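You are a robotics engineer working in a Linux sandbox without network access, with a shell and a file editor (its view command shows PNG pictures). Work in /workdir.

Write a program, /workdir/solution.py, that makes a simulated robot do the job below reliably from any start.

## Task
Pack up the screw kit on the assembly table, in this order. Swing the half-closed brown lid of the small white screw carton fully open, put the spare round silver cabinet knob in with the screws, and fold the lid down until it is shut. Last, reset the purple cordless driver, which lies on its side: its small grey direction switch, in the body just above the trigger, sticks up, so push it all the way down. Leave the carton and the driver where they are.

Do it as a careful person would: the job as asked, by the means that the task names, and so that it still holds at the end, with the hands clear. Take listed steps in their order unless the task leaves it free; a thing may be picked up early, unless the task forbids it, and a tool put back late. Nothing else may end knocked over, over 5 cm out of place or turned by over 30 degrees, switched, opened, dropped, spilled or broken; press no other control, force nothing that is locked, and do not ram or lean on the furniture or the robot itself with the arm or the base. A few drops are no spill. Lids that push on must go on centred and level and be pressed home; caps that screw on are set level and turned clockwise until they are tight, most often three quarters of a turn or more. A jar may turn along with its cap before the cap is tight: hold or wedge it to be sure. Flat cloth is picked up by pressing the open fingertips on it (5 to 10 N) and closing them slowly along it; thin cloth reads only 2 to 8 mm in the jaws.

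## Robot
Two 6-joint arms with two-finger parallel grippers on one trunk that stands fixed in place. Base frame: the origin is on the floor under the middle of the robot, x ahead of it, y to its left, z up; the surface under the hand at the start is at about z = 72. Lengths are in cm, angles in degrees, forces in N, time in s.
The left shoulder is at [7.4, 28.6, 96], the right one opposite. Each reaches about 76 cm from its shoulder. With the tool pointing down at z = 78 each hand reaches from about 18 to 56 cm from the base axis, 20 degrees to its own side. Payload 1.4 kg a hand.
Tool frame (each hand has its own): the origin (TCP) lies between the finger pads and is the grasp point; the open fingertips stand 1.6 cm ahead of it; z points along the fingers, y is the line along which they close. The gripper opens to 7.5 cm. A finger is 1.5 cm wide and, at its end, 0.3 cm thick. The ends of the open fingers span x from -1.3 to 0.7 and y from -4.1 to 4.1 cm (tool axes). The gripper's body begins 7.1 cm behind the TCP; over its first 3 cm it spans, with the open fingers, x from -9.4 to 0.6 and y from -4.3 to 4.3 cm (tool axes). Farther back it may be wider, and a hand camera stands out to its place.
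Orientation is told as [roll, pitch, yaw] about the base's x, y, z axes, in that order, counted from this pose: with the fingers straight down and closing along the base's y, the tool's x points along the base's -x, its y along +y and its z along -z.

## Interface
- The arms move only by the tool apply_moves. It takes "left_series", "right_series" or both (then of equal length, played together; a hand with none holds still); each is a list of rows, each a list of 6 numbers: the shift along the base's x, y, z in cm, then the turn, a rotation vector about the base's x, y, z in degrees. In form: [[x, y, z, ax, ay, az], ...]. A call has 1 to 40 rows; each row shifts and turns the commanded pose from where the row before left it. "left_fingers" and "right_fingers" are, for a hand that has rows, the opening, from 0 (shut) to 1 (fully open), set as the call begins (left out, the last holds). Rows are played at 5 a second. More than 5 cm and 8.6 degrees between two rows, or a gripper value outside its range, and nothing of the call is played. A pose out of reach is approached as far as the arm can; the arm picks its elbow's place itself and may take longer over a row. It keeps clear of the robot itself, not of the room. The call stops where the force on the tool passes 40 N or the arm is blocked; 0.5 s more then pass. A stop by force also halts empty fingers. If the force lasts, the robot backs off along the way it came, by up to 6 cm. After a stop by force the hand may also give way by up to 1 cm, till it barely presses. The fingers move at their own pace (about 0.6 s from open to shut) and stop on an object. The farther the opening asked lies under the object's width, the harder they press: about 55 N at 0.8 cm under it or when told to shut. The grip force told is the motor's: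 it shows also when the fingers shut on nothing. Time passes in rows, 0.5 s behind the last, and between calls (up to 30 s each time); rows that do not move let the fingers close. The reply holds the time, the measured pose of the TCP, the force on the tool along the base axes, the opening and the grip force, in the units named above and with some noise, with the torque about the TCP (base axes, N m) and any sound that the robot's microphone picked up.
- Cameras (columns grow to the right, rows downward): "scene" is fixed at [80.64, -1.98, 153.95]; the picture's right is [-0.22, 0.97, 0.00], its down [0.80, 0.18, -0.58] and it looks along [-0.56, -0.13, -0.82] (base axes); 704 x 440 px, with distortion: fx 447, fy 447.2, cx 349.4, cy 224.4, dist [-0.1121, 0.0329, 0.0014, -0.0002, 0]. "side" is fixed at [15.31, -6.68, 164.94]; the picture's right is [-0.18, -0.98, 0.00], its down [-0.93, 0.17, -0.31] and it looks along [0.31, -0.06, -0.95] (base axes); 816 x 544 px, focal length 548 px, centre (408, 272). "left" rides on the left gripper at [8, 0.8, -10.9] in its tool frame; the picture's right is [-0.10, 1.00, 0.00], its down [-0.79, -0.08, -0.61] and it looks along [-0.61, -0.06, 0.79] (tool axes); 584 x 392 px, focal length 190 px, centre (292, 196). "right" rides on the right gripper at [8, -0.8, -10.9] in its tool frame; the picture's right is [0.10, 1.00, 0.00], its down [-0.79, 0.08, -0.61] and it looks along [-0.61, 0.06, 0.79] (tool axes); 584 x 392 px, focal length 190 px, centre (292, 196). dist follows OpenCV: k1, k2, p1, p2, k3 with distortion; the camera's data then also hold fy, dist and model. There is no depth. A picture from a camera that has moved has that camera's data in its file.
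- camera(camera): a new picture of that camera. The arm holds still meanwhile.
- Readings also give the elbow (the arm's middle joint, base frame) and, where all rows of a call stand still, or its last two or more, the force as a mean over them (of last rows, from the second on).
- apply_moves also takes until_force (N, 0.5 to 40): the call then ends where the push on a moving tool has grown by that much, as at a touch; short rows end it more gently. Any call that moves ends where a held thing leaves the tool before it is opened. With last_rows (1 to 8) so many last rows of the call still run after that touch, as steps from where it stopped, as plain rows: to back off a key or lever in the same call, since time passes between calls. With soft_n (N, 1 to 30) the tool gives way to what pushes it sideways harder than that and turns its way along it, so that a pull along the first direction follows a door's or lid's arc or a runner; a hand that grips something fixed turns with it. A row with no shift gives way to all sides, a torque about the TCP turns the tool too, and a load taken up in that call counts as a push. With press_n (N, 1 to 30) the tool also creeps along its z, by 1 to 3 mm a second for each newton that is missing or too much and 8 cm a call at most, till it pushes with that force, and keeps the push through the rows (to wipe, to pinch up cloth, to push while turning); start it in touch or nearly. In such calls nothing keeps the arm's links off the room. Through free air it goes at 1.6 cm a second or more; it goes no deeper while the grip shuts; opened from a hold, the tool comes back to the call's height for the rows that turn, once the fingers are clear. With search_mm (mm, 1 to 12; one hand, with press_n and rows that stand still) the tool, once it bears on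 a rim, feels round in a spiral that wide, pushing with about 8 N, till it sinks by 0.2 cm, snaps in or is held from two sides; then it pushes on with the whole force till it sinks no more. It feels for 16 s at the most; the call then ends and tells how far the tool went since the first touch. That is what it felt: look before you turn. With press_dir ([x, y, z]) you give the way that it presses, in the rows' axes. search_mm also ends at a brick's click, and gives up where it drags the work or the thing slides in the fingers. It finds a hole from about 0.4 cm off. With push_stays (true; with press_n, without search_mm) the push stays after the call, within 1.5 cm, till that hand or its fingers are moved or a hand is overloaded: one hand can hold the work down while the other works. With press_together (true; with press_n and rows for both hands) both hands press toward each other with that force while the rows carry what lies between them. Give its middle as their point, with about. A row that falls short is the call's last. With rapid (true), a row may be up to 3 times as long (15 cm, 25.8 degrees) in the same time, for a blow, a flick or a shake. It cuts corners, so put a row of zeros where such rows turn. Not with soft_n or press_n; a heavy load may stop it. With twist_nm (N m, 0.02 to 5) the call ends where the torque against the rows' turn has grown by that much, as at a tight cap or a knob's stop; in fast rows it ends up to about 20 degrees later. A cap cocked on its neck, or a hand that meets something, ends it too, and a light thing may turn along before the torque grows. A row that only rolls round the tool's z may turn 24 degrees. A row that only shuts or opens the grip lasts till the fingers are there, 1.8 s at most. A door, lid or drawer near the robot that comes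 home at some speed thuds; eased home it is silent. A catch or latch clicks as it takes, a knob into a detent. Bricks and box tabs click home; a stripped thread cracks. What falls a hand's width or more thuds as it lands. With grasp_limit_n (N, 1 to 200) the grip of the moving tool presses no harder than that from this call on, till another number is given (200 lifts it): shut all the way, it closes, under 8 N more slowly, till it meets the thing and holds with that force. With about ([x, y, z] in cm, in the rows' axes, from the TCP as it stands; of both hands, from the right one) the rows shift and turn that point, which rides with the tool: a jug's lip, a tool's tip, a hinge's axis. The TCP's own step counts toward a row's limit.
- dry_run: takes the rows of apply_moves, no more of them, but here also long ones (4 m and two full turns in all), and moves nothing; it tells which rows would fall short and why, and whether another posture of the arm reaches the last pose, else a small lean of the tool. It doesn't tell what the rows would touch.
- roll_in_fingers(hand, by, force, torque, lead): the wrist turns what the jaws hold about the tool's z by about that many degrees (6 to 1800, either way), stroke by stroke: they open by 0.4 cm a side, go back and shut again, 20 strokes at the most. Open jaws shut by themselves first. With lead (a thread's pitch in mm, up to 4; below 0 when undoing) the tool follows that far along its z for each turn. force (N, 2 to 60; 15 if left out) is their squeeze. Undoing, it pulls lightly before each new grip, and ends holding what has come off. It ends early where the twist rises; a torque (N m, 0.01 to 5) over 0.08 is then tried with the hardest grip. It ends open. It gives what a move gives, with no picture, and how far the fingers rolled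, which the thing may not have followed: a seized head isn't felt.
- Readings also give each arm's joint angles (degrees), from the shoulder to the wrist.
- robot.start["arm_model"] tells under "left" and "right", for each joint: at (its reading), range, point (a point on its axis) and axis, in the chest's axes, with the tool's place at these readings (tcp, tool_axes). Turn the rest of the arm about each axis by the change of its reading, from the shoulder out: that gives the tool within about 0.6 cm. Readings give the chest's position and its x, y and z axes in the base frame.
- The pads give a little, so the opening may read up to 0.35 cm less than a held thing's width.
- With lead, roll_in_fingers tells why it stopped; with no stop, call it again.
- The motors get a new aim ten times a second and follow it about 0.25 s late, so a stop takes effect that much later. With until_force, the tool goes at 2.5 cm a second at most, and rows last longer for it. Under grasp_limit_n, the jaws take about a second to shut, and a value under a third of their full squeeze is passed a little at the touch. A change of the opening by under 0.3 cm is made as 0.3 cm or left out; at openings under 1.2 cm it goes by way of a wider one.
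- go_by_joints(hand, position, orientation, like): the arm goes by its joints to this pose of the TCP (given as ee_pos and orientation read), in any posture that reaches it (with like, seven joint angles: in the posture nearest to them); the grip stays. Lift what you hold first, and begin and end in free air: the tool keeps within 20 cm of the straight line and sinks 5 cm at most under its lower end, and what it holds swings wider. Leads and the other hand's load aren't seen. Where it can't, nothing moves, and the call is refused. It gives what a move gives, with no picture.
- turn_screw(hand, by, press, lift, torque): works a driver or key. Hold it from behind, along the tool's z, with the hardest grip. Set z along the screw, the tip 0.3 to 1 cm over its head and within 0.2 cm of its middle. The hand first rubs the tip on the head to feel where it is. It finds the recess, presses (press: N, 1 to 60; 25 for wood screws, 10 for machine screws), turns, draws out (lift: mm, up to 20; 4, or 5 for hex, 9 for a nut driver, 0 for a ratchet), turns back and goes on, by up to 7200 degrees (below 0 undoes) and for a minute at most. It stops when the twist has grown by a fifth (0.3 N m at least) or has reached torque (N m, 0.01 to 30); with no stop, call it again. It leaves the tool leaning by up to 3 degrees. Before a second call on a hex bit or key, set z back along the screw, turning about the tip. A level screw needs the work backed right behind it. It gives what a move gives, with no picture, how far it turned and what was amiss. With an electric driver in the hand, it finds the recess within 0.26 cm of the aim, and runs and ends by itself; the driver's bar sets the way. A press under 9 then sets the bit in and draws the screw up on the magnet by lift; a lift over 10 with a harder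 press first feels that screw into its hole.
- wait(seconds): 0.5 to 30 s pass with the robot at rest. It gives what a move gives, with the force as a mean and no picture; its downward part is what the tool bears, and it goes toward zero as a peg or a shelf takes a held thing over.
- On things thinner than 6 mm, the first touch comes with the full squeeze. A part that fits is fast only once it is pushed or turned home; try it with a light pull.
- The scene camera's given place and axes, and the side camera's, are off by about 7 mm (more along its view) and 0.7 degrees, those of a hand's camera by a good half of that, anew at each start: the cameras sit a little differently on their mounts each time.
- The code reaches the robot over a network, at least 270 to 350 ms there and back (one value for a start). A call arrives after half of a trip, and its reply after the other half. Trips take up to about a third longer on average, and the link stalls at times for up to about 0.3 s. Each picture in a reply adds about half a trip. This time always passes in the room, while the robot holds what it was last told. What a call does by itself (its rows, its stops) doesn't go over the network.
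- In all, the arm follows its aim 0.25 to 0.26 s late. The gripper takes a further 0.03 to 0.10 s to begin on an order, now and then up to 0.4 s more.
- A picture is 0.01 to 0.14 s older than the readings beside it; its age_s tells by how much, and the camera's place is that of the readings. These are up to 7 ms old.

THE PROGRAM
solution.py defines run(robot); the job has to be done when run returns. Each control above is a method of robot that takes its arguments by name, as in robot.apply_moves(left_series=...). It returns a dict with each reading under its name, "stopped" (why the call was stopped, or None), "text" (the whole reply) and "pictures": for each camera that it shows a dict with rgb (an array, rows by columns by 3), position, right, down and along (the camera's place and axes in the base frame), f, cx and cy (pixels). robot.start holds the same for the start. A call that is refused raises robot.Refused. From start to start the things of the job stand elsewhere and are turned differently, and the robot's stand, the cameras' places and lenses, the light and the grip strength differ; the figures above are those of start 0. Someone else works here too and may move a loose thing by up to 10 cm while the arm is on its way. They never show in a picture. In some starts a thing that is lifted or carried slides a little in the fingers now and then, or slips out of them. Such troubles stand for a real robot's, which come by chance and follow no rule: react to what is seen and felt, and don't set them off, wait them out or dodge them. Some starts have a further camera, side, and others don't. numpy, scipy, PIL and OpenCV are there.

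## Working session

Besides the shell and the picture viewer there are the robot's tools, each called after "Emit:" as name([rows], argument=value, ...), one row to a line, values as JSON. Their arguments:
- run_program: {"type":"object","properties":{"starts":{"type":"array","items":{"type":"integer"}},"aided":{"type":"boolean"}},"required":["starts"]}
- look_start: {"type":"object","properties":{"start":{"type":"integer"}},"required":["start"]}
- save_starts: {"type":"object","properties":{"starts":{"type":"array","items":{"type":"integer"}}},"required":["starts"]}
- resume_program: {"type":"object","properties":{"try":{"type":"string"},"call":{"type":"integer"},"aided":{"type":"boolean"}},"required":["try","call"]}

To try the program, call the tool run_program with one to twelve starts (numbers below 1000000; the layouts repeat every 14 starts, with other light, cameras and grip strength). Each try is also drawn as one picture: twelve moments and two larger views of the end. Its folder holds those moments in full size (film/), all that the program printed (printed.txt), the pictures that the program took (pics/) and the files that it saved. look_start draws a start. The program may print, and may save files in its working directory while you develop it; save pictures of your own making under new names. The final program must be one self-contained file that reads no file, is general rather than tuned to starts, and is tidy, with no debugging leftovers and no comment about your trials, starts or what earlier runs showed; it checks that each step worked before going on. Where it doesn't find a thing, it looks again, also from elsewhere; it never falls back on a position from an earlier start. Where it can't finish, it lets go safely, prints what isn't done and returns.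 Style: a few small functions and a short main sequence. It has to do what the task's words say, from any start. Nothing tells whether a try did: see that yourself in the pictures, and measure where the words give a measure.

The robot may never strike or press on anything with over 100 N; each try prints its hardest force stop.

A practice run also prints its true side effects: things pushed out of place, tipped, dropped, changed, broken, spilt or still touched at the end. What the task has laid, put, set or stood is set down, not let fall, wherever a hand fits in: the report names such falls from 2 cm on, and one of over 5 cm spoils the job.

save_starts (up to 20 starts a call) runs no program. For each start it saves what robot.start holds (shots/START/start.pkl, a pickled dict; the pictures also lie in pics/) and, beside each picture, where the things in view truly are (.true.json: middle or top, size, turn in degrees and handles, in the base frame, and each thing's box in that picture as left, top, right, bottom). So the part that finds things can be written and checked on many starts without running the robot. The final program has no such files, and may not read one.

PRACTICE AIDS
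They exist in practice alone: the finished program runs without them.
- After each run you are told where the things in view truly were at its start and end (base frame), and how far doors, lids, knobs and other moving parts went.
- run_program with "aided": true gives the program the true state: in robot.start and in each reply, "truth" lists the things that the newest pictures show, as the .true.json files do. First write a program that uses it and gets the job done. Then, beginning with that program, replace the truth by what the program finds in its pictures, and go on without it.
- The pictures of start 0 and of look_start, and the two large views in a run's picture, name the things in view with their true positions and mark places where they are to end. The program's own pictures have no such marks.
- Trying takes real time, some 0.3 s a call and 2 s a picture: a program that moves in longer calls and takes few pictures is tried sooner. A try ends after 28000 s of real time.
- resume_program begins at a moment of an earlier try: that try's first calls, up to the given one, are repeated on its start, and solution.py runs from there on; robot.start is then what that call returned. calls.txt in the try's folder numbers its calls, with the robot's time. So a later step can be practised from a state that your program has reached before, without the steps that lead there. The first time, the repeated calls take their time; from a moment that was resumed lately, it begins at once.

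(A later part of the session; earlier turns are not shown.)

```bash
cd /workdir; cat src/a_geom.py src/b_model.py src/c_arm.py
```

```text
"""Pack up the screw kit: open the carton, put the knob in, shut the lid, reset the driver's switch.

Lengths are in cm and angles in degrees. Things are modelled as convex parts, which serve both to
find them in the pictures and to keep the hands clear of them.
"""
import copy
from collections import namedtuple
from itertools import product

import cv2
import numpy as np
from scipy import ndimage
from scipy.optimize import least_squares
from scipy.spatial import ConvexHull
from scipy.spatial.transform import Rotation

TABLE = 72.0
X, Y, Z = np.eye(3)
DOWN = np.diag([-1.0, 1.0, -1.0])


class Trouble(Exception):
    """A step cannot go on as planned."""


def turn(vector):
    """Rotation matrices of rotation vectors."""
    vector = np.asarray(vector, float)
    matrices = Rotation.from_rotvec(vector.reshape(-1, 3), degrees=True).as_matrix()
    return matrices.reshape(vector.shape + (3,))


def about(axis, angle):
    return turn(np.asarray(angle, float)[..., None] * axis)


def polar(angle):
    """The sine and the cosine of an angle."""
    return np.sin(np.radians(angle)), np.cos(np.radians(angle))


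def norm(vectors):
    return np.linalg.norm(vectors, axis=-1)


def grid(*axes):
    return np.array(list(product(*axes)), float)


# ---------------------------------------------------------------- shapes

class Part:
    """A convex solid of one colour."""

    def __init__(self, name, colour, corners):
        self.name, self.colour, self.corners = name, colour, np.asarray(corners, float)
        self.planes = np.unique(ConvexHull(self.corners).equations.round(4), axis=0)

    def placed(self, rotation, shift):
        part = copy.copy(self)
        normals = self.planes[:, :3] @ rotation.T
        part.corners = self.corners @ rotation.T + shift
        part.planes = np.c_[normals, self.planes[:, 3] - normals @ shift]
        return part

    def distance(self, points):
        return (points @ self.planes[:, :3].T + self.planes[:, 3]).max(-1)

    def entry(self, eye, rays):
        """At what multiple of each ray from the eye the solid begins; infinity for a miss."""
        slope = rays @ self.planes[:, :3].T + 1e-12
        crossing = -(self.planes[:, :3] @ eye + self.planes[:, 3]) / slope
        enter = np.where(slope < 0, crossing, 0).max(-1)
        leave = np.where(slope > 0, crossing, np.inf).min(-1)
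        return np.where(enter < leave, enter, np.inf)


def lathe(axis, centre, *profile):
    """Corners of a round solid from its (place along the axis, radius) pairs."""
    ring = about(axis, np.arange(0, 360, 18)) @ np.roll(axis, 1)
    return np.concatenate([centre + at * axis + radius * ring for at, radius in profile])


def block(xs, ys, zs, bevel):
    """Corners of a box with bevelled edges."""
    x, y, z = np.add([xs, ys, zs], [bevel, -bevel])
    return np.r_[grid(xs, y, z), grid(x, ys, z), grid(x, y, zs)]


def section(y, left, right, half, bevel=0.27):
    """Corners of a bevelled cross-section at some y."""
    return np.r_[grid((left, right), [y], (bevel - half, half - bevel)),
                 grid((left + bevel, right - bevel), [y], (-half, half))]


def moved(parts, rotation, shift):
    return [part.placed(rotation, np.asarray(shift, float)) for part in parts]


HINGE = np.array([-4.98, 0.0, 7.66])
LID_OPEN = 170.0
FLAP_RADIUS = 10.1
BOX = [Part("wall", "white", grid((4.82, 5), (-6, 6), (0, 7.5))),
       Part("wall", "white", grid((-5, -4.82), (-6, 6), (0, 7.5))),
       Part("wall", "white", grid((-5, 5), (5.82, 6), (0, 7.5))),
       Part("wall", "white", grid((-5, 5), (-6, -5.82), (0, 7.5))),
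       Part("floor", "not table", grid((-4.82, 4.82), (-5.82, 5.82), (0, 0.1)))]
LID = [Part("lid", "brown", grid((0, 10.04), (-6, 6), (-0.02, 0.02))),
       Part("flap", "white", grid((10.01, 10.13), (-5.5, 5.5), (-1.96, 0)))]
KNOB = [Part("head", "steel", lathe(Z, 0, (0, 1.0), (0.15, 1.48), (0.35, 1.6), (0.85, 1.4), (1.5, 0.57))),
        Part("stem", "steel", lathe(Z, 0, (1.5, 0.57), (2.6, 0.57))),
        Part("flange", "steel", lathe(Z, 0, (2.6, 0.9), (2.7, 0.9)))]
# The driver's origin is the switch's middle; its x runs along the bit and its y toward the motor.
DRIVER = [Part("motor", "purple", lathe(X, 3.39 * Y, (-4.41, 2.26), (-3.05, 2.88), (6.44, 2.88), (7.65, 2.33))),
          Part("cap", "white", lathe(X, 3.39 * Y, (-5.56, 2.24), (-4.41, 2.24))),
          Part("collar", "purple", lathe(X, 3.39 * Y, (8.02, 2.4), (9.92, 1.95))),
          Part("chuck", "dark", lathe(X, 3.39 * Y, (9.92, 1.19), (12.9, 0.8))),
          Part("neck", "white", np.r_[section(1.6, -2.64, 1.61, 1.55), section(-2.52, -1.94, 1.68, 1.45)]),
          Part("handle", "white", np.r_[section(-2.52, -1.94, 1.68, 1.45), section(-9.4, -2.86, 0.86, 1.4)]),
          Part("trigger", "steel", block((1.44, 3.57), (-2.69, -0.31), (-0.82, 0.82), 0.2)),
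          Part("foot", "purple", block((-3.94, 6.05), (-11.24, -9.4), (-3, 3), 0.4)),
          Part("rail", "purple", grid((-3.66, 5.59), (-12.02, -11.24), (-3, 3))),
          Part("battery", "white", block((-4.32, 6.68), (-16.47, -12.02), (-3.6, 3.6), 0.5))]
SWITCH_FLUSH = np.array([0, 0.07, 4.72])
SWITCH_TRAVEL = 0.8
FURNITURE = [Part("table", None, grid((0, 150), (-150, 150), (0, TABLE))),
             Part("chest", None, grid((-10, 16), (-45, 45), (0, 88)))]


def stand(parts, pose):
    """The parts of a thing at pose = (x, y, z, yaw, state); z is the table's height under it."""
    return moved(parts, about(Z, pose[3]), pose[:3])


def on_thing(pose, points):
    """Base coordinates of points given in a thing's own frame."""
    return np.asarray(points, float) @ about(Z, pose[3]).T + pose[:3]


def carton_parts(pose):
    """The carton's x runs from the hinge to the front, and its state is the lid's angle."""
    return stand(BOX + moved(LID, about(Y, -pose[4]), HINGE), pose)


def knob_parts(pose):
    """The knob's state is how far its stem leans from upright toward its x."""
    parts = moved(moved(KNOB, np.eye(3), -Z), about(Y, pose[4]), 0 * Z)
    return stand(moved(parts, np.eye(3), -Z * min(part.corners[:, 2].min() for part in parts)), pose)


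def driver_parts(pose):
    """The driver's state is how far its switch sticks up."""
    switch = Part("switch", "steel", lathe(Z, 0, (1.5, 0.44), (1.62 + pose[4], 0.44)))
    return stand(moved(DRIVER + [switch], about(X, -2.4), 3.1 * Z), pose)


def on_arc(carton, radius, angle, along=0.0):
    """Points at some distance and angle from the carton's hinge."""
    sin, cos = polar(angle)
    return on_thing(carton, HINGE + np.stack(np.broadcast_arrays(radius * cos, along, radius * sin), -1))


def except_for(parts, *names):
    return [part for part in parts if part.name not in names]


def middle_of(parts):
    corners = np.concatenate([part.corners for part in parts])
    return (corners.min(0) + corners.max(0)) / 2


def hidden(point, eyes, parts):
    """From which of the eyes the parts hide a point."""
    return np.min([part.entry(point, eyes - point) for part in parts], axis=0) < 1


# ---------------------------------------------------------------- arms

SHOULDER_OUT, SHOULDER_UP, UPPER_ARM, FOREARM, WRIST_LINK = 2.0, 96.0, 26.39, 25.23, 7.41
WRIST_TO_TIP = np.array([4.42, 0.0, 18.22])
TCP_TO_TIP = 1.6
OPENING = 7.5
INWARD = 0.3
# Azimuth, shoulder, elbow bend, wrist pitch, wrist yaw and roll. A straight elbow misreads forces.
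JOINT_LOW = np.array([-110, -60, 18, -74, -80, -118])
JOINT_HIGH = np.array([110, 118, 150, 101.7, 80, 118])

# Balls (x, y, z, radius) that fill the hand, from the tip of the shut fingers, in tool axes.
FINGER = np.array([(0.4, 0.1, -0.2, 0.2), (-0.5, 0.1, -0.2, 0.2), (0.3, 0.25, -1.5, 0.35),
                   (-1.6, 0.25, -1.5, 0.35), (0.2, 0.45, -3, 0.5), (-1.4, 0.45, -3, 0.5),
                   (-3, 0.45, -3, 0.5), (0, 0.9, -4.8, 0.8), (-2.2, 0.9, -4.8, 0.8),
                   (-4.4, 0.9, -4.8, 0.8), (-0.3, 1.5, -6.5, 1.1), (-3.3, 1.5, -6.5, 1.1),
                   (-6, 1.5, -6.5, 1.1), (-8.8, 1.3, -7.4, 1.1), (-0.3, 2.3, -8.2, 1.1),
                   (-4.5, 2.3, -8.2, 1.1), (-8.8, 2.3, -8.2, 1.1)])
BODY = np.r_[grid((-8.2, -4.5, -0.8), (-3.6, 0, 3.6), [-10.2], [1.6]),
             grid((1, 3, 5), [0], [-13.8], [1]),
             [(8.6, 0, -13.7, 2.5), (-4.5, 0, -14.5, 3.3), (-4.5, 0, -20, 5), (-4.5, 0, -26, 5)]]
CAMERA = np.array([8.0, 0.0, -12.5])
LOAD = np.array([(0, 0, 0.2, 2.0)])


def balls(gap, behind=0.0):
    """The hand with its fingers at some gap, from some way behind the tip on."""
    finger = FINGER + [0, gap / 2, 0, 0]
    hand = np.r_[finger, finger * [1, -1, 1, 1], BODY]
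    return hand[-hand[:, 2] >= behind]


def clearance(tips, axes, hand, parts):
    """The least room between the parts and the hand's balls, for each pose."""
    points = tips[..., None, :] + hand[:, :3] @ np.swapaxes(axes, -1, -2)
    return np.min([(part.distance(points) - hand[:, 3]).min(-1) for part in parts], axis=0)


def lowest_corner(axes):
    """From the tip of the shut fingers to where they first meet something level."""
    corners = grid((-0.55, 0.55), (-0.15, 0.15), [0]) @ np.swapaxes(axes, -1, -2)
    weights = np.exp(-corners[..., 2:] / 0.15)
    return (corners * weights).sum(-2) / weights.sum(-2)


def angle_between(first, second):
    return np.degrees(np.arccos(np.clip(((first * second).sum((-1, -2)) - 1) / 2, -1, 1)))


def slant(directions):
    """The angle between directions and straight down."""
    return np.degrees(np.arctan2(norm(directions[..., :2]), -directions[..., 2]))


def wrist_axes(azimuth, tilt, yaw, roll):
    """Tool axes for a tool that leans outward by tilt, sideways by yaw, and is then rolled."""
    return about(Z, azimuth) @ about(Y, -tilt) @ about(X, yaw) @ about(Z, roll) @ DOWN


def steps(poses, shift, swing):
    """Cut the straight ways between (tip, axes) poses into short steps."""
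    result = []
    for (tip0, axes0), (tip1, axes1) in zip(poses, poses[1:]):
        spin = Rotation.from_matrix(axes1 @ axes0.T).as_rotvec(degrees=True)
        count = int(max(norm(tip1 - tip0) / shift, norm(spin) / swing) + 0.999) or 1
        result += [(tip0 + (tip1 - tip0) * part, turn(spin * part) @ axes0)
                   for part in np.arange(1, count + 1) / count]
    return result


class Arm:
    """One arm. Its poses are (tip, axes): the point between the fingertips, and the tool's axes."""

    def __init__(self, robot, name):
        self.robot, self.name, self.reading = robot, name, robot.start
        first_joint = robot.start["arm_model"][name]["point"][0]
        self.base = np.add(first_joint, robot.start["chest position"]) * [1, 1, 0]
        self.side = np.sign(self.base[1])
        self.held = None  # The middle of what the fingers hold, in tool axes from the tip.
        self.taken_at = None  # The pose in which they took it.

    @property
    def loaded(self):
        return self.held is not None

    def read(self, what):
        return np.array(self.reading[f"{self.name}_{what}"], float)

    @property
    def pose(self):
        axes = Rotation.from_euler("xyz", self.read("orientation"), degrees=True).as_matrix() @ DOWN
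        return self.read("ee_pos") + TCP_TO_TIP * axes[:, 2], axes

    @property
    def eye(self):
        tip, axes = self.pose
        return tip + axes @ CAMERA

    @property
    def gap(self):
        return float(self.read("finger_gap"))

    def azimuth(self, point):
        return np.degrees(np.arctan2(point[..., 1] - self.base[1], point[..., 0] - self.base[0]))

    def joints(self, tips, axes):
        """Inverse kinematics; the elbow's bend comes out negative where a pose is too far."""
        wrist = tips - axes @ WRIST_TO_TIP
        azimuth = self.azimuth(wrist)
        local = about(Z, -azimuth) @ axes @ DOWN
        tilt = np.degrees(np.arctan2(-local[..., 0, 2], local[..., 2, 2]))
        yaw = np.degrees(np.arcsin(np.clip(-local[..., 1, 2], -1, 1)))
        roll = np.degrees(np.arctan2(local[..., 1, 0], local[..., 1, 1]))
        sin, cos = polar(tilt)
        out = norm((wrist - self.base)[..., :2]) - SHOULDER_OUT - WRIST_LINK * sin
        up = wrist[..., 2] - SHOULDER_UP + WRIST_LINK * cos
        cosine = (out ** 2 + up ** 2 - UPPER_ARM ** 2 - FOREARM ** 2) / (2 * UPPER_ARM * FOREARM)
        bend = np.degrees(np.arccos(np.clip(cosine, -1, 1))) - 100 * np.maximum(cosine - 1, 0)
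        sin, cos = polar(bend)
        shoulder = np.degrees(np.arctan2(out, up) - np.arctan2(FOREARM * sin, UPPER_ARM + FOREARM * cos))
        return np.stack([azimuth, shoulder, bend, 180 - tilt - shoulder - bend, yaw, roll], -1)

    def forward(self, joints):
        azimuth, shoulder, bend, pitch, yaw, roll = np.moveaxis(joints, -1, 0)
        sin, cos = polar(np.stack([shoulder, shoulder + bend, shoulder + bend + pitch], -1))
        links = [UPPER_ARM, FOREARM, WRIST_LINK]
        out, up = SHOULDER_OUT + sin @ links, SHOULDER_UP + cos @ links
        wrist = self.base + out[..., None] * (about(Z, azimuth) @ X) + up[..., None] * Z
        axes = wrist_axes(azimuth, 180 - shoulder - bend - pitch, yaw, roll)
        return wrist + axes @ WRIST_TO_TIP, axes

    def slack(self, tips, axes):
        """How many degrees the joints keep from their ends at these poses."""
        joints = self.joints(tips, axes)
        return np.minimum(joints - JOINT_LOW, JOINT_HIGH - joints).min(-1)

    def attitudes(self, point):
        """A spread of tool axes with which this arm might work at a point."""
        tilt, yaw, roll = grid(range(-30, 71, 5), range(-60, 61, 10), range(-120, 121, 10)).T
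        return wrist_axes(np.full_like(tilt, self.azimuth(point)), tilt, yaw, roll)

    def play(self, poses, gap=None, rest=0, **options):
        """Play a row for each pose, and some rows at rest. Tells whether nothing stopped the hand.

        The rows count from where the hand is read to be, which makes up for the arm's sag.
        """
        rows = []
        for (tip0, axes0), (tip1, axes1) in zip([self.pose] + poses, poses):
            shift = tip1 - tip0 - TCP_TO_TIP * (axes1 - axes0)[:, 2]
            rows.append([*shift, *Rotation.from_matrix(axes1 @ axes0.T).as_rotvec(degrees=True)])
        rows = np.array(rows + [[0] * 6] * rest, float).tolist()
        if gap is not None:
            options[f"{self.name}_fingers"] = float(np.clip(gap / OPENING, 0, 1))
        for first in range(0, len(rows), 40):
            self.reading = self.robot.apply_moves(**{f"{self.name}_series": rows[first:first + 40]}, **options)
            if self.reading["stopped"]:
                return False
        return True

    def move(self, poses, step=1.5, **options):
        """Go straight from pose to pose."""
        return self.play(steps([self.pose] + list(poses), step, min(4 * step, 7)), **options)

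    def settle(self, goal, tolerance=0.2, tries=4, leeway=0.8):
        """Close in on a pose; it is a trouble to stay short of the tolerance by more than the leeway."""
        for _ in range(tries):
            if norm(goal[0] - self.pose[0]) > tolerance and not self.move([goal], 1, rest=1):
                raise Trouble(f"the {self.name} hand was stopped")
        if norm(goal[0] - self.pose[0]) > tolerance + leeway:
            raise Trouble(f"the {self.name} hand does not get to its place")

    def withdraw(self, *shifts):
        """Draw back by some shifts in turn, however hard the hand was pressing."""
        for shift in shifts:
            tip, axes = self.pose
            self.settle((tip + shift, axes), 1.0)

    def bear_down(self, goal, force):
        """Sink toward a pose in short steps that keep over it, and press there with some force."""
        tip, axes = goal
        for height in (3.5, 2.6, 2.0, 1.5, 1.1, 0.8):
            self.move([(tip + height * Z, axes)], 0.4, rest=1)
        # The soft joints turn a push straight down into one that also slides outward.
        inward = about(Z, self.azimuth(tip)) @ X * -INWARD
        self.play([], rest=20, press_n=force, press_dir=(inward - Z).tolist())

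    def grip(self, gap, force=40):
        self.play([], gap=gap, rest=5, grasp_limit_n=force)

    def route(self, goal, hand, parts):
        """Poses that lead to the goal by the joints, lifted over the parts as far as needed."""
        first, last = self.joints(*self.pose), self.joints(*goal)
        part = np.linspace(0, 1, 81)[:, None]
        raised = np.minimum(1, 5 * np.minimum(part, 1 - part))
        best = (-np.inf, None)
        for lift, fold, wait in product((0, 6, 12, 20, 30, 45), (0, 25, -12), (0, 0.15)):
            across = np.clip((part - wait) / (1 - 2 * wait), 0, 1)
            joints = first + (last - first) * across + raised * [0, -lift - fold / 2, fold, 0, 0, 0]
            tips, axes = self.forward(np.clip(joints, JOINT_LOW + 3 * raised, JOINT_HIGH - 3 * raised))
            room = clearance(tips, axes, hand, parts)
            wanted = np.min([room[end] + 0.3 * norm(tips - tips[end]) for end in (0, -1)], axis=0)
            score = min((room - np.minimum(wanted, 3)).min(), -0.2) - (lift + abs(fold) / 2 + 10 * wait) / 100
            if score > best[0]:
                best = score, list(zip(tips, axes))
        return best[1]

    def travel(self, goal, parts, gap=None):
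        """Go through the air to the goal."""
        hand = np.r_[balls(max(self.gap, gap or 0)), LOAD[:self.loaded]]
        poses, kept = self.route(goal, hand, parts), [self.pose]
        for pose, after in zip(poses[1:], poses[2:]):
            swing = np.abs(self.joints(*after) - self.joints(*kept[-1])).max()
            if swing > 7 or len(steps([kept[-1], after], 3, 7)) > 1:
                kept.append(pose)
        if not self.play(steps(kept + [goal], 3, 7), gap, rest=2) or norm(self.pose[0] - goal[0]) > 4:
            raise Trouble(f"the {self.name} hand was held up on its way")

    def park(self, parts):
        goal = self.forward(np.array([self.side * 80, -10, 95, 80, 0, 0.0]))
        if norm(self.pose[0] - goal[0]) > 4:
            self.travel(goal, parts, None if self.loaded else OPENING)
```

```bash
cd /workdir; cat src/d_see.py src/e_eyes.py src/f_things.py
```

```text
# ---------------------------------------------------------------- pictures

# Bounds on lightness, warmth and purpleness: logarithms, counted from the table's own colour.
COLOURS = {"table": [(-1.3, 0.7), (-0.1, 0.1), (-0.06, 0.07)],
           "brown": [(-1.2, 0.5), (0.1, 0.4), (-0.07, 0.07)],
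           "white": [(-1.2, 9), (-9, -0.1), (-0.04, 0.13)],
           "steel": [(-1.4, 9), (-9, -0.08), (-0.04, 0.13)],
           "purple": [(-9, 9), (-0.7, -0.05), (0.15, 0.6)],
           "dark": [(-9, -0.4), (-9, 9), (-9, 9)]}
SOFTNESS = np.array([0.2, 0.06, 0.03])
GREEN_OVER_BLUE = np.array([0, 0.5, -1])
BURNT_OUT = 246
WORK_AREA = grid(range(35, 76, 2), range(-30, 31, 2), [TABLE])


def sample(image, pixels):
    """An image's values at pixels given in an array of shape (rows, columns, 2)."""
    return cv2.remap(image, pixels.astype(np.float32), None, cv2.INTER_LINEAR)


class View:
    """One picture with its camera. Errors of the camera's pose are turns about the pivot."""

    def __init__(self, picture):
        self.eye = np.array(picture["position"], float)
        axes = np.transpose([picture["right"], picture["down"], picture["along"]])
        self.axes = Rotation.from_matrix(axes).as_matrix()
        self.focal = np.array([picture["f"], picture.get("fy", picture["f"])], float)
        self.centre = np.array([picture["cx"], picture["cy"]]) - 0.5
        self.distortion = picture.get("dist", np.zeros(5))
        self.pivot, self.wobble = self.eye, 0.7
        self.rgb = picture["rgb"]
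        red, green, blue = np.log(self.rgb.astype(np.float32) + 8).transpose(2, 0, 1)
        self.shades = np.dstack([(red + green + blue) / 3, red - blue, (red + blue) / 2 - green])
        self.free = np.ones(self.rgb.shape[:2], np.float32)

    def project(self, points):
        local = (points - self.eye) @ self.axes
        x, y = np.moveaxis(local[..., :2] / np.maximum(local[..., 2:], 0.1), -1, 0)
        k1, k2, p1, p2, k3 = self.distortion
        square = np.minimum(x * x + y * y, 2)
        gain = 1 + square * (k1 + square * (k2 + square * k3)) + 2 * (p1 * y + p2 * x)
        return np.stack([x * gain + p2 * square, y * gain + p1 * square], -1) * self.focal + self.centre

    def turned(self, spin):
        view, rotation = copy.copy(self), turn(spin)
        view.axes, view.eye = rotation @ self.axes, self.pivot + rotation @ (self.eye - self.pivot)
        return view

    def shows(self, pixels):
        return sample(self.free, pixels[None])[0] > 0.99

    def blank(self, corners, margin):
        """Leave out what a convex solid and a margin round it cover."""
        rim = (corners[:, None] + np.reshape(margin, (-1, 1, 1)) * np.r_[np.eye(3), -np.eye(3)]).reshape(-1, 3)
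        if ((rim - self.eye) @ self.axes[:, 2]).min() > 1:
            cv2.fillConvexPoly(self.free, cv2.convexHull(self.project(rim).astype(np.int32)), 0)

    def without(self, parts):
        view = copy.copy(self)
        view.free = self.free.copy()
        for part in parts:
            view.blank(part.corners, 0.5)
        view.colours = {name: colour * view.free for name, colour in self.colours.items()}
        return view

    def mean(self, colour, points):
        """How surely those of some points that the view shows have a colour."""
        pixels = self.project(points)[None]
        return sample(self.colours[colour], pixels).sum() / max(sample(self.free, pixels).sum(), 0.35 * len(points))

    def on_work_area(self, image):
        pixels = self.project(WORK_AREA)
        return sample(image, pixels[None])[0][self.shows(pixels)]

    def table_colour(self):
        """The commonest warm colour of the work area, measured wherever it shows without being burnt out."""
        spots = self.on_work_area(self.shades)
        lightness = np.median(spots[:, 0])
        hues = spots[spots[:, 0] > lightness - 0.3] @ GREEN_OVER_BLUE
        hue = np.median(hues[hues > np.percentile(hues, 70) - 0.07])
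        alike = (np.abs(self.shades @ GREEN_OVER_BLUE - hue) < 0.03) & (self.shades[..., 0] > lightness - 0.6)
        red = self.rgb[..., 0]
        return np.median(self.shades[alike & (red <= max(BURNT_OUT, np.percentile(red[alike], 3)))], axis=0)

    def restored(self, shades):
        """Where red is burnt out, green tells the hue; where green is too, what is not white is table."""
        no_red, no_green, no_blue = np.moveaxis(self.rgb > BURNT_OUT, -1, 0)
        green = shades @ GREEN_OVER_BLUE
        green[no_green & ~no_blue & (green > -0.15)] = 0
        shades[no_red, 1:] = green[no_red, None] * [1.75, -0.125]
        return shades

    def sort_colours(self, table):
        """For each colour, a map from -1 (surely not) to 1 (surely), with 0 where the view is blocked."""
        shades = cv2.GaussianBlur(self.restored(self.shades - table), (0, 0), 0.8)
        spots = self.on_work_area(shades)
        bare = spots[(np.abs(spots[:, 1:]) < 0.08).all(1), 0]
        shades[..., 0] -= np.percentile(bare, 60) if len(bare) > 20 else 0
        self.colours = {}
        for name, bounds in COLOURS.items():
            low, high = np.transpose(bounds)
            margin = (np.minimum(shades - low, high - shades) / SOFTNESS).min(-1)
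            self.colours[name] = (np.clip(margin, -1, 1) * self.free).astype(np.float32)
        self.colours.update({f"not {name}": -self.colours[name] for name in ("table", "brown")})
        # Steel that mirrors the table looks like shaded table, so shade does not speak against steel.
        self.colours["steel"] = np.maximum(self.colours["steel"], np.minimum(self.colours["dark"], 0))


def patches(view, parts, cells=26):
    """Points that cover the parts as the view sees them, and a rim round them, with their colours."""
    corners = np.concatenate([part.corners for part in parts])
    middle = middle_of(parts)
    across = np.linalg.svd([middle - view.eye])[2][1:]
    reach = 1.15 * np.abs((corners - middle) @ across.T).max() + 0.5
    rays = middle - view.eye + grid(*[np.linspace(-reach, reach, cells)] * 2) @ across
    depths = np.array([part.entry(view.eye, rays) for part in parts])
    hit = np.isfinite(depths.min(0))
    points = view.eye + rays * np.where(hit, depths.min(0), 1)[:, None]
    colours = np.array([part.colour for part in parts])[depths.argmin(0)]
    kept, by_lid = (ndimage.binary_dilation(mask.reshape(cells, cells), iterations=2).ravel()
                    for mask in (hit, hit & (colours == "brown")))
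    # The lid may reach out beyond the table.
    return points[kept], np.select([hit, by_lid], [colours, "not brown"], "table")[kept]


def colour_scores(view, parts, shifts):
    """How well the picture's colours agree with the parts, from -1 to 1, for each shift of them."""
    points, colours = patches(view, parts)
    pixels = view.project(points + shifts[:, None])
    return sum(sample(view.colours[name], pixels[:, colours == name]).sum(1) for name in set(colours)) / len(points)


def best_match(view, shape, poses, reach, count=7, lifts=(0,)):
    """The best by colour of some poses, each shifted about on the table, as (score, pose)."""
    shifts = grid(*[np.linspace(-reach, reach, count)] * 2, lifts)
    scores = np.array([colour_scores(view, shape(pose), shifts) for pose in poses]) - 0.06 * np.abs(shifts[:, 2])
    which, shift = np.unravel_index(scores.argmax(), scores.shape)
    return scores.max(), poses[which] + np.r_[shifts[shift], 0, 0]


def blobs(view, colour, height, size, count):
    """The clearest spots of one colour and about one size at some height."""
    places = grid(np.arange(20, 90, 0.5), np.arange(-50, 50, 0.5), [height]).reshape(140, 200, 3)
    plan = np.maximum(sample(view.colours[colour], view.project(places)), 0)
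    response = ndimage.gaussian_filter(plan, size / 2) - 0.8 * ndimage.gaussian_filter(plan, size * 1.2)
    peaks = (response == ndimage.maximum_filter(response, int(2 * size))) & (response > 0.1)
    return places[peaks][np.argsort(-response[peaks])[:count]]


def outline(view, parts, spacing=4):
    """Points on the parts' visible outlines, each as two corners and a share of the way between."""
    corners = np.concatenate([part.corners for part in parts])
    pixels, offset, found = view.project(corners), 0, []
    for part in parts:
        own = np.float32(pixels[offset:offset + len(part.corners)])
        ring = offset + cv2.convexHull(own, returnPoints=False)[:, 0]
        offset += len(part.corners)
        lengths = np.r_[0, np.cumsum(norm(pixels[np.roll(ring, -1)] - pixels[ring]))]
        marks = np.arange(spacing / 2, min(lengths[-1], 2000), spacing)
        places = np.interp(marks, lengths, np.arange(len(lengths)))
        found += [(ring[int(at)], ring[(int(at) + 1) % len(ring)], at % 1) for at in places]
    first, second, share = np.reshape(found, (-1, 3)).T
    first, second = first.astype(int), second.astype(int)
    rays = corners[first] + share[:, None] * (corners[second] - corners[first]) - view.eye
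    blocked = np.min([part.entry(view.eye, rays) for part in parts], axis=0) < 1 - 0.4 / norm(rays)
    seen = ~blocked & view.shows(view.project(rays + view.eye))
    return first[seen], second[seen], share[seen, None]


def edge_offsets(view, pixels, normals, reach):
    """For each pixel, how far along its normal the likeliest edge lies, and how clear it is."""
    along = np.arange(-reach - 1, reach + 1.1, 0.25)
    line = pixels[:, None] + along[:, None] * normals[:, None]
    beside = (normals[:, ::-1] * [1, -1])[:, None]
    profile = sum(sample(view.shades, line + step * beside) for step in (-1.5, 0, 1.5)) / 3
    slope = 4 * norm(ndimage.gaussian_filter1d(profile, 3, axis=1, order=1) * [1, 1.5, 2])
    peaks = (slope == ndimage.maximum_filter1d(slope, 3, axis=1)) & (np.abs(along) <= reach)
    strength = np.clip((slope - 0.01) / 0.05, 0, 1) * peaks
    best = (strength * np.exp(-0.7 * (along / reach) ** 2)).argmax(1)
    return along[best], strength[np.arange(len(best)), best]


def fit_edges(view, shape, pose, spread, reaches=(7, 5, 4, 3, 2, 2)):
    """Fit a thing's outlines to the picture's edges, letting the camera turn a little as well.

    Returns the pose, the turned view and the share of the outlines that found an edge.
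    """
    spread = np.r_[spread, [view.wobble] * 3]
    change = np.eye(8)[2] * (pose[2] - TABLE) / spread
    pose = np.r_[pose[:2], TABLE, pose[3:]]
    for reach in reaches:
        first, second, share = outline(view.turned(change[5:] * spread[5:]), shape(pose + (change * spread)[:5]))
        if len(share) < 8:
            return pose, view, 0.0

        def pixels(change, ahead=0.0):
            corners = np.concatenate([part.corners for part in shape(pose + (change * spread)[:5])])
            points = corners[first] + (share + ahead) * (corners[second] - corners[first])
            return view.turned(change[5:] * spread[5:]).project(points)

        here = pixels(change)
        normals = (pixels(change, 0.01) - here)[:, ::-1] * [1, -1]
        normals /= norm(normals)[:, None] + 1e-12
        offsets, strength = edge_offsets(view, here, normals, reach)
        slopes = np.array([((pixels(change + 0.01 * unit) - here) * normals).sum(1) * 100 for unit in np.eye(8)]).T
        step = np.zeros(8)
        for _ in range(5):
            weights = strength / (1 + (3 * (offsets - slopes @ step) / reach) ** 2) / 1.5 ** 2
            step = np.linalg.solve(slopes.T * weights @ slopes + np.eye(8), slopes.T * weights @ offsets - change)
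        change += step
    support = np.mean(np.minimum(2 * strength, 1) * (np.abs(offsets - slopes @ step) < 1))
    return pose + (change * spread)[:5], view.turned(change[5:] * spread[5:]), support


class HandCamera:
    """The camera on a hand, with what has been learnt of how it really sits and points."""

    def __init__(self, arm):
        self.arm, self.brightest, self.shift = arm, 0, np.zeros(3)
        self.twist, self.learnt = np.eye(3), False

    def calibrate(self, view, tip, axes):
        """Find the open fingertips, dark against the brightest that has been seen behind them."""
        self.brightest = np.maximum(self.brightest, view.shades[..., 0])
        apexes = tip + grid([0.7], (-3.9, 3.9), [0]) @ axes.T
        seen = []
        for column, row in view.project(apexes).astype(int):
            window = self.brightest[row - 20:row + 25, column - 20:column + 21]
            finger, ground = np.percentile(window, [3, 70])
            spots = ndimage.label(window < np.log((np.exp(finger) + np.exp(ground)) / 2))[0]
            rows, columns = np.nonzero(spots == np.argmax(np.bincount(spots[-1], weights=spots[-1] > 0)))
            if ground - finger < 0.7 or rows.min() == 0:
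                return
            seen.append([column - 20 + columns[rows <= rows.min() + 1].mean(), row - 20 + rows.min() - 0.5])
        fit = least_squares(lambda shift: np.r_[(view.project(apexes - axes @ shift) - seen).ravel(), shift / 0.4],
                            np.zeros(3))
        if fit.cost < 15:
            self.shift = fit.x

    def correct(self, view):
        """Set a fresh view's camera right, and blank out the fingers in it."""
        (tip, axes), gap = self.arm.pose, self.arm.gap
        if gap > OPENING - 0.2:
            self.calibrate(view, tip, axes)
        view.eye = view.eye + axes @ self.shift
        for finger in np.split(balls(gap)[:2 * len(FINGER)], 2):
            view.blank(tip + finger[:, :3] @ axes.T, finger[:, 3] + 0.35)
        view.free[int(view.project(tip + axes @ [0.7, 0, -5.5])[1]):] = 0
        if self.arm.loaded:
            view.blank(tip + lathe(Z, 0, (0, 2)) @ view.axes.T, 0.5)
        view.pivot, view.wobble = tip, 2.0 if self.learnt else 3.0
        return view.turned(Rotation.from_matrix(self.twist).as_rotvec(degrees=True))

    def learn(self, view, fitted):
        self.twist, self.learnt = fitted.axes @ view.axes.T @ self.twist, True


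# ---------------------------------------------------------------- things

Sighting = namedtuple("Sighting", "pose view colour edges")


class Thing:
    """A thing on the table, with its pose as last seen.

    It is searched for by its mark, a part of a telling colour and size, in all of its stances.
    """

    name = mark = size = stances = None
    state_spread, reaches = 0.001, (7, 5, 4, 3, 2, 2)
    least_shown, least_colour, least_edges = 0.3, 0.4, 0.55

    def __init__(self):
        self.pose, self.seen_by_hand = None, False

    @property
    def parts(self):
        return [] if self.pose is None else self.shape(self.pose)

    def variants(self, pose):
        return [pose]

    def telling(self, eyes):
        """The merit of each place of a camera for making out the thing's state."""
        return 0.0

    def guesses(self, view):
        """Poses that put the mark on a spot of its colour, the likeliest first."""
        poses = np.c_[np.tile([0, 0, TABLE], (len(self.stances), 1)), self.stances]
        marks = [next(part for part in self.shape(pose) if part.name == self.mark) for pose in poses]
        middles = np.array([part.corners.mean(0) for part in marks])
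        found = []
        for spot in blobs(view, marks[0].colour, middles[0, 2], self.size, 6):
            on_ray = spot + (view.eye - spot) * (middles - spot)[:, 2:] / (view.eye - spot)[2]
            placed = poses + np.pad(on_ray - middles, [(0, 0), (0, 2)])
            found.append(best_match(view, self.shape, placed, 0.35 * self.size))
        return [pose for _, pose in sorted(found, key=lambda match: -match[0])[:3]]

    def refine(self, view, pose, reach):
        """Shift and turn a pose until its colours agree best with the picture."""
        pose = np.r_[pose[:3], best_match(view, self.shape, self.variants(pose), reach, 11)[1][3:]]
        pose = best_match(view, self.shape, [pose], reach, 21, (-1.2, -0.6, 0, 0.6, 1.2))[1]
        for scale in (1, 0.4):
            pose = best_match(view, self.shape, self.variants(pose), 0.1 * self.size * scale, 3)[1]
            turned = pose + scale * grid([0], [0], [0], (0, -5, 5, -10, 10), [0])
            pose = best_match(view, self.shape, turned, 0.15 * self.size * scale)[1]
        return pose

    def fit(self, view, pose):
        """Fit a pose to the edges; None if the picture does not bear it out."""
        pose, view, edges = fit_edges(view, self.shape, pose, [2, 2, 0.6, 5, self.state_spread], self.reaches)
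        parts = self.shape(pose)
        shown = view.shows(view.project(patches(view, parts)[0])).mean()
        colour = colour_scores(view, parts, np.zeros((1, 3)))[0] / max(shown, 0.4)
        if shown < self.least_shown or colour < self.least_colour or edges < self.least_edges:
            return None
        return Sighting(pose, view, colour, edges)

    def sight(self, view):
        """Find the thing where it was last seen, or else anywhere in the view."""
        def best(poses):
            sightings = [self.fit(view, pose) for pose in poses]
            return max(filter(None, sightings), default=None,
                       key=lambda one: one.colour + one.edges + 0.08 * (one is sightings[0]))

        sighting = self.pose is not None and best([self.pose, self.refine(view, self.pose, 3.0)])
        sighting = sighting or best(self.refine(view, pose, 0.3 * self.size) for pose in self.guesses(view))
        if sighting:
            self.pose = sighting.pose
        return sighting


class Carton(Thing):
    """The lid stays as it is left, so its angle is read from a picture only while lid_known is off."""

    name, mark, size, lid_known = "carton", "lid", 9, False
    shape = staticmethod(carton_parts)

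    @property
    def state_spread(self):
        return 0.001 if self.lid_known else 5

    @property
    def stances(self):
        return grid(range(0, 360, 15), [45 if self.pose is None else self.pose[4]])

    def variants(self, pose):
        return [pose] if self.lid_known else [np.r_[pose[:4], angle] for angle in range(0, 171, 5)]

    def telling(self, eyes):
        edge, further = on_arc(self.pose, FLAP_RADIUS, self.pose[4] + np.array([0, 1]))
        return 8 * norm(np.cross(edge - eyes, further - edge)) / norm(edge - eyes) / norm(further - edge)

    def contents(self, view):
        """The radius of the widest grey patch that the view shows on the brown floor."""
        floor = grid(np.linspace(-4.6, 4.6, 47), np.linspace(-5.6, 5.6, 57), [0.3])
        places = on_thing(self.pose, floor).reshape(47, 57, 3)
        pixels = view.project(places)
        walls = except_for(self.parts, "floor")
        covered = np.min([part.entry(view.eye, places - view.eye) for part in walls], axis=0) < 1
        shown = ~ndimage.binary_dilation(covered, iterations=2) & (sample(view.free, pixels) > 0.99)
        warmth = sample(cv2.GaussianBlur(view.shades[..., 1], (0, 0), 0.8), pixels)
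        if shown.mean() < 0.3:
            return 0.0
        grey = shown & (warmth < np.percentile(warmth[shown], 85) - 0.3)
        return 0.2 * ndimage.distance_transform_edt(np.pad(grey, 1)).max()


class Knob(Thing):
    name, mark, size, reaches = "knob", "head", 3, (4, 3, 2, 2)
    least_shown, least_colour, least_edges = 0.55, 0.45, 0.25
    shape = staticmethod(knob_parts)
    stances = np.r_[[(0, 0), (0, 180)], grid(range(0, 360, 30), [107])]

    def variants(self, pose):
        return [np.r_[pose[:3], stance] for stance in self.stances]

    def fit(self, view, pose):
        """Any grey spot is much like a knob: it has to lie near the last place, with table round it."""
        if self.pose is not None and norm(pose[:2] - self.pose[:2]) > 16:
            return None
        sighting = super().fit(view, pose)
        bare = sighting and sighting.view.mean("table", lathe(Z, sighting.pose[:3], (1, 3), (1, 4), (1, 5)))
        return sighting if sighting and bare + sighting.colour + sighting.edges > 1.85 else None


class Driver(Thing):
    name, mark, size = "driver", "motor", 7
    shape = staticmethod(driver_parts)
    stances = grid(range(0, 360, 15), [SWITCH_TRAVEL])

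    def switch_height(self, view):
        """How far the switch sticks up, told by how much of its dark side shows under its grey top."""
        foot, heights, scores = on_thing(self.pose, SWITCH_FLUSH), np.arange(0, 0.75, 0.1), []
        across = np.linalg.svd([foot - view.eye])[2][1:]
        for height in heights:
            plane = foot + height / 2 * Z + grid(*[np.linspace(-1, 1, 51)] * 2).reshape(51, 51, 2) @ across
            pegs = [Part("switch", None, lathe(Z, foot, (low, 0.44), (height + 0.01, 0.44))) for low in (0, height)]
            side, top = (np.isfinite(peg.entry(view.eye, plane - view.eye)) for peg in pegs)
            model = cv2.GaussianBlur(np.float32(0.8 * top - side), (0, 0), 1.8)[8:-8, 8:-8]
            picture = sample(view.shades[..., 0], view.project(plane))
            scores.append(cv2.matchTemplate(picture, model, cv2.TM_CCOEFF_NORMED).max())
        return heights[np.argmax(scores)]
```

```bash
cd /workdir; cat src/g_bench.py; 
```

```text
# ---------------------------------------------------------------- the bench

# One pose of a way of working, for many ways at once, with the balls that have to clear the parts.
Stage = namedtuple("Stage", "tip axes hand parts")
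HEADROOM = [Part("headroom", None, grid((20, 150), (-150, 150), (0, TABLE + 18)))]
CLUTTER = [Part("clutter", None, grid((20, 150), (-150, 150), (0, TABLE + 4.5)))]
SURVEY_POINTS = grid((50, 62, 40), (-12, 12), [TABLE + 2])


def shortfall(value, wanted, least):
    """A penalty that grows as a margin falls short, and rules out what has less than the least."""
    return np.where(value < least, np.inf, 4 * np.maximum(1 - value / wanted, 0) ** 2)


def plan(arms, course):
    """The best way through a course as (score, arm, poses), or None.

    course(arm) gives the merits of many ways and their stages.
    """
    best = None
    for arm in arms:
        merit, stages = course(arm)
        axes = np.array([stage.axes for stage in stages])
        tips = np.array([np.broadcast_to(stage.tip, (len(merit), 3)) for stage in stages])
        scores = merit - shortfall(arm.slack(tips, axes).min(0), 8, 1.5)
        for batch in np.array_split(np.argsort(-scores), len(scores) // 100 + 1):
            if scores[batch[0]] <= (best[0] if best else -np.inf):
                break
            room = np.min([clearance(tips[at, batch], axes[at, batch], stage.hand, stage.parts)
                           for at, stage in enumerate(stages)], axis=0)
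            totals = scores[batch] - shortfall(room, 1.5, 0.1)
            if totals.max() > (best[0] if best else -np.inf):
                way = batch[totals.argmax()]
                best = totals.max(), arm, list(zip(tips[:, way], axes[:, way]))
    return best


def viewing(point, distance, parts, like=None, telling=lambda eyes: 0.0):
    """The course of a single pose from which the hand's camera sees a point well."""
    def course(arm):
        axes = arm.attitudes(point)
        tips = point - distance * axes[:, :, 2]
        eyes = tips + axes @ CAMERA
        merit = telling(eyes) - ((slant(point - eyes) - 33) / 12) ** 2 - slant(axes[:, :, 2]) / 30
        merit -= angle_between(axes, arm.pose[1] if like is None else like) / 40
        return merit, [Stage(tips, axes, balls(OPENING) + [0, 0, 0, 1.5], parts)]
    return course


class Bench:
    """The robot and what it knows of the table."""

    def __init__(self, robot):
        self.robot = robot
        self.arms = [Arm(robot, "left"), Arm(robot, "right")]
        self.hand_cameras = {arm.name: HandCamera(arm) for arm in self.arms}
        self.carton, self.knob, self.driver = self.things = Carton(), Knob(), Driver()
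        self.spent_eyes = []  # Places of a hand's camera from which a further look is not wanted.
        self.table_colours = {name: self.prepare(name, picture).table_colour()
                              for name, picture in robot.start["pictures"].items()}

    def parts(self, *without):
        return FURNITURE + [part for thing in self.things if thing not in without for part in thing.parts]

    def obstacles(self, arm):
        return self.parts(self.knob) if arm.loaded else self.parts()

    def parts_with_lid(self, angle, *without):
        return self.parts(self.carton, *without) + carton_parts(np.r_[self.carton.pose[:4], angle])

    def prepare(self, name, picture):
        view = View(picture)
        return self.hand_cameras[name].correct(view) if name in self.hand_cameras else view

    def view(self, name):
        view = self.prepare(name, self.robot.camera(camera=name)["pictures"][name])
        view.sort_colours(self.table_colours[name])
        return view

    def look(self, name, thing, view=None):
        """Look for a thing through a camera. Big things also show how a hand is really turned."""
        view = view or self.view(name)
        if thing is self.knob:
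            return thing.sight(view.without(self.carton.parts + self.driver.parts))
        sighting = thing.sight(view)
        if sighting:
            thing.seen_by_hand = name in self.hand_cameras
            if thing.seen_by_hand:
                self.hand_cameras[name].learn(view, sighting.view)
        return sighting

    def plan(self, course, what, arm=None):
        way = plan([arm] if arm else self.arms, course)
        if way is None:
            raise Trouble(f"no hand can {what}")
        return way[1:]

    def park(self, *arms):
        for arm in arms or self.arms:
            arm.park(self.parts())

    def go(self, arm, pose, gap=None):
        self.park(*[other for other in self.arms if other is not arm])
        arm.travel(pose, self.obstacles(arm), gap)

    def viewpoints(self):
        """The names of the cameras, each when it has a view of the table: the fixed ones first."""
        self.park()
        yield from (name for name in self.table_colours if name not in self.hand_cameras)
        for far_side, point in product((False, True), SURVEY_POINTS):
            arm = self.arms[int((point[1] < 0) != far_side)]
            way = None if arm.loaded else plan([arm], viewing(point, 24, self.parts() + HEADROOM))
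            if way:
                self.go(arm, way[2][0], OPENING)
                yield arm.name

    def search(self, *things):
        """Search the table for things, from one place after another. Returns those not found."""
        missing = list(things)
        for name in self.viewpoints():
            view = self.view(name)
            for thing in (self.carton, self.driver, self.knob):
                sighting = (thing in missing or self.knob in missing) and self.look(name, thing, view)
                if sighting and name in self.hand_cameras:
                    view = sighting.view
                if sighting and thing in missing:
                    missing.remove(thing)
            if not missing:
                break
        return missing

    def find(self, *things):
        for thing in self.search(*things):
            raise Trouble(f"the {thing.name} is nowhere to be seen")

    def inspect(self, arm, thing, like=None, telling=lambda eyes: 0.0):
        """See a thing from close by, from new places until it is as expected; like is the hand's best attitude."""
        def merit(eyes):
            return telling(eyes) - sum(3 * np.exp(-(norm(eyes - eye) / 8) ** 2) for eye in self.spent_eyes)

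        for distance in (15, 20, 17, 15):
            course = viewing(middle_of(thing.parts), distance, self.obstacles(arm), like, merit)
            self.go(arm, self.plan(course, f"see the {thing.name}", arm)[1][0], None if arm.loaded else OPENING)
            before, sighting = thing.pose, self.look(arm.name, thing)
            if sighting and norm(thing.pose[:2] - before[:2]) < 5 and abs(thing.pose[4] - before[4]) < 20:
                return sighting
            self.spent_eyes.append(arm.eye)
            if not sighting:
                self.find(thing)
        raise Trouble(f"the {thing.name} cannot be made out from close by")

    def lid_angle(self, arm, expected):
        """See how far the lid is open, from where its angle shows best."""
        self.carton.pose[4], self.carton.lid_known = expected, False
        self.inspect(arm, self.carton, telling=self.carton.telling)
        self.carton.pose[4], self.carton.lid_known = np.clip(self.carton.pose[4], 0, LID_OPEN), True
        return self.carton.pose[4]

    def look_anew(self):
        """Take nothing for granted about the carton and the driver."""
        self.carton.lid_known = False
        self.find(self.carton, self.driver)
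        arm = min(self.arms, key=lambda arm: norm(arm.base - self.carton.pose[:3]))
        self.lid_angle(arm, self.carton.pose[4])
        self.spent_eyes.append(arm.eye)
```

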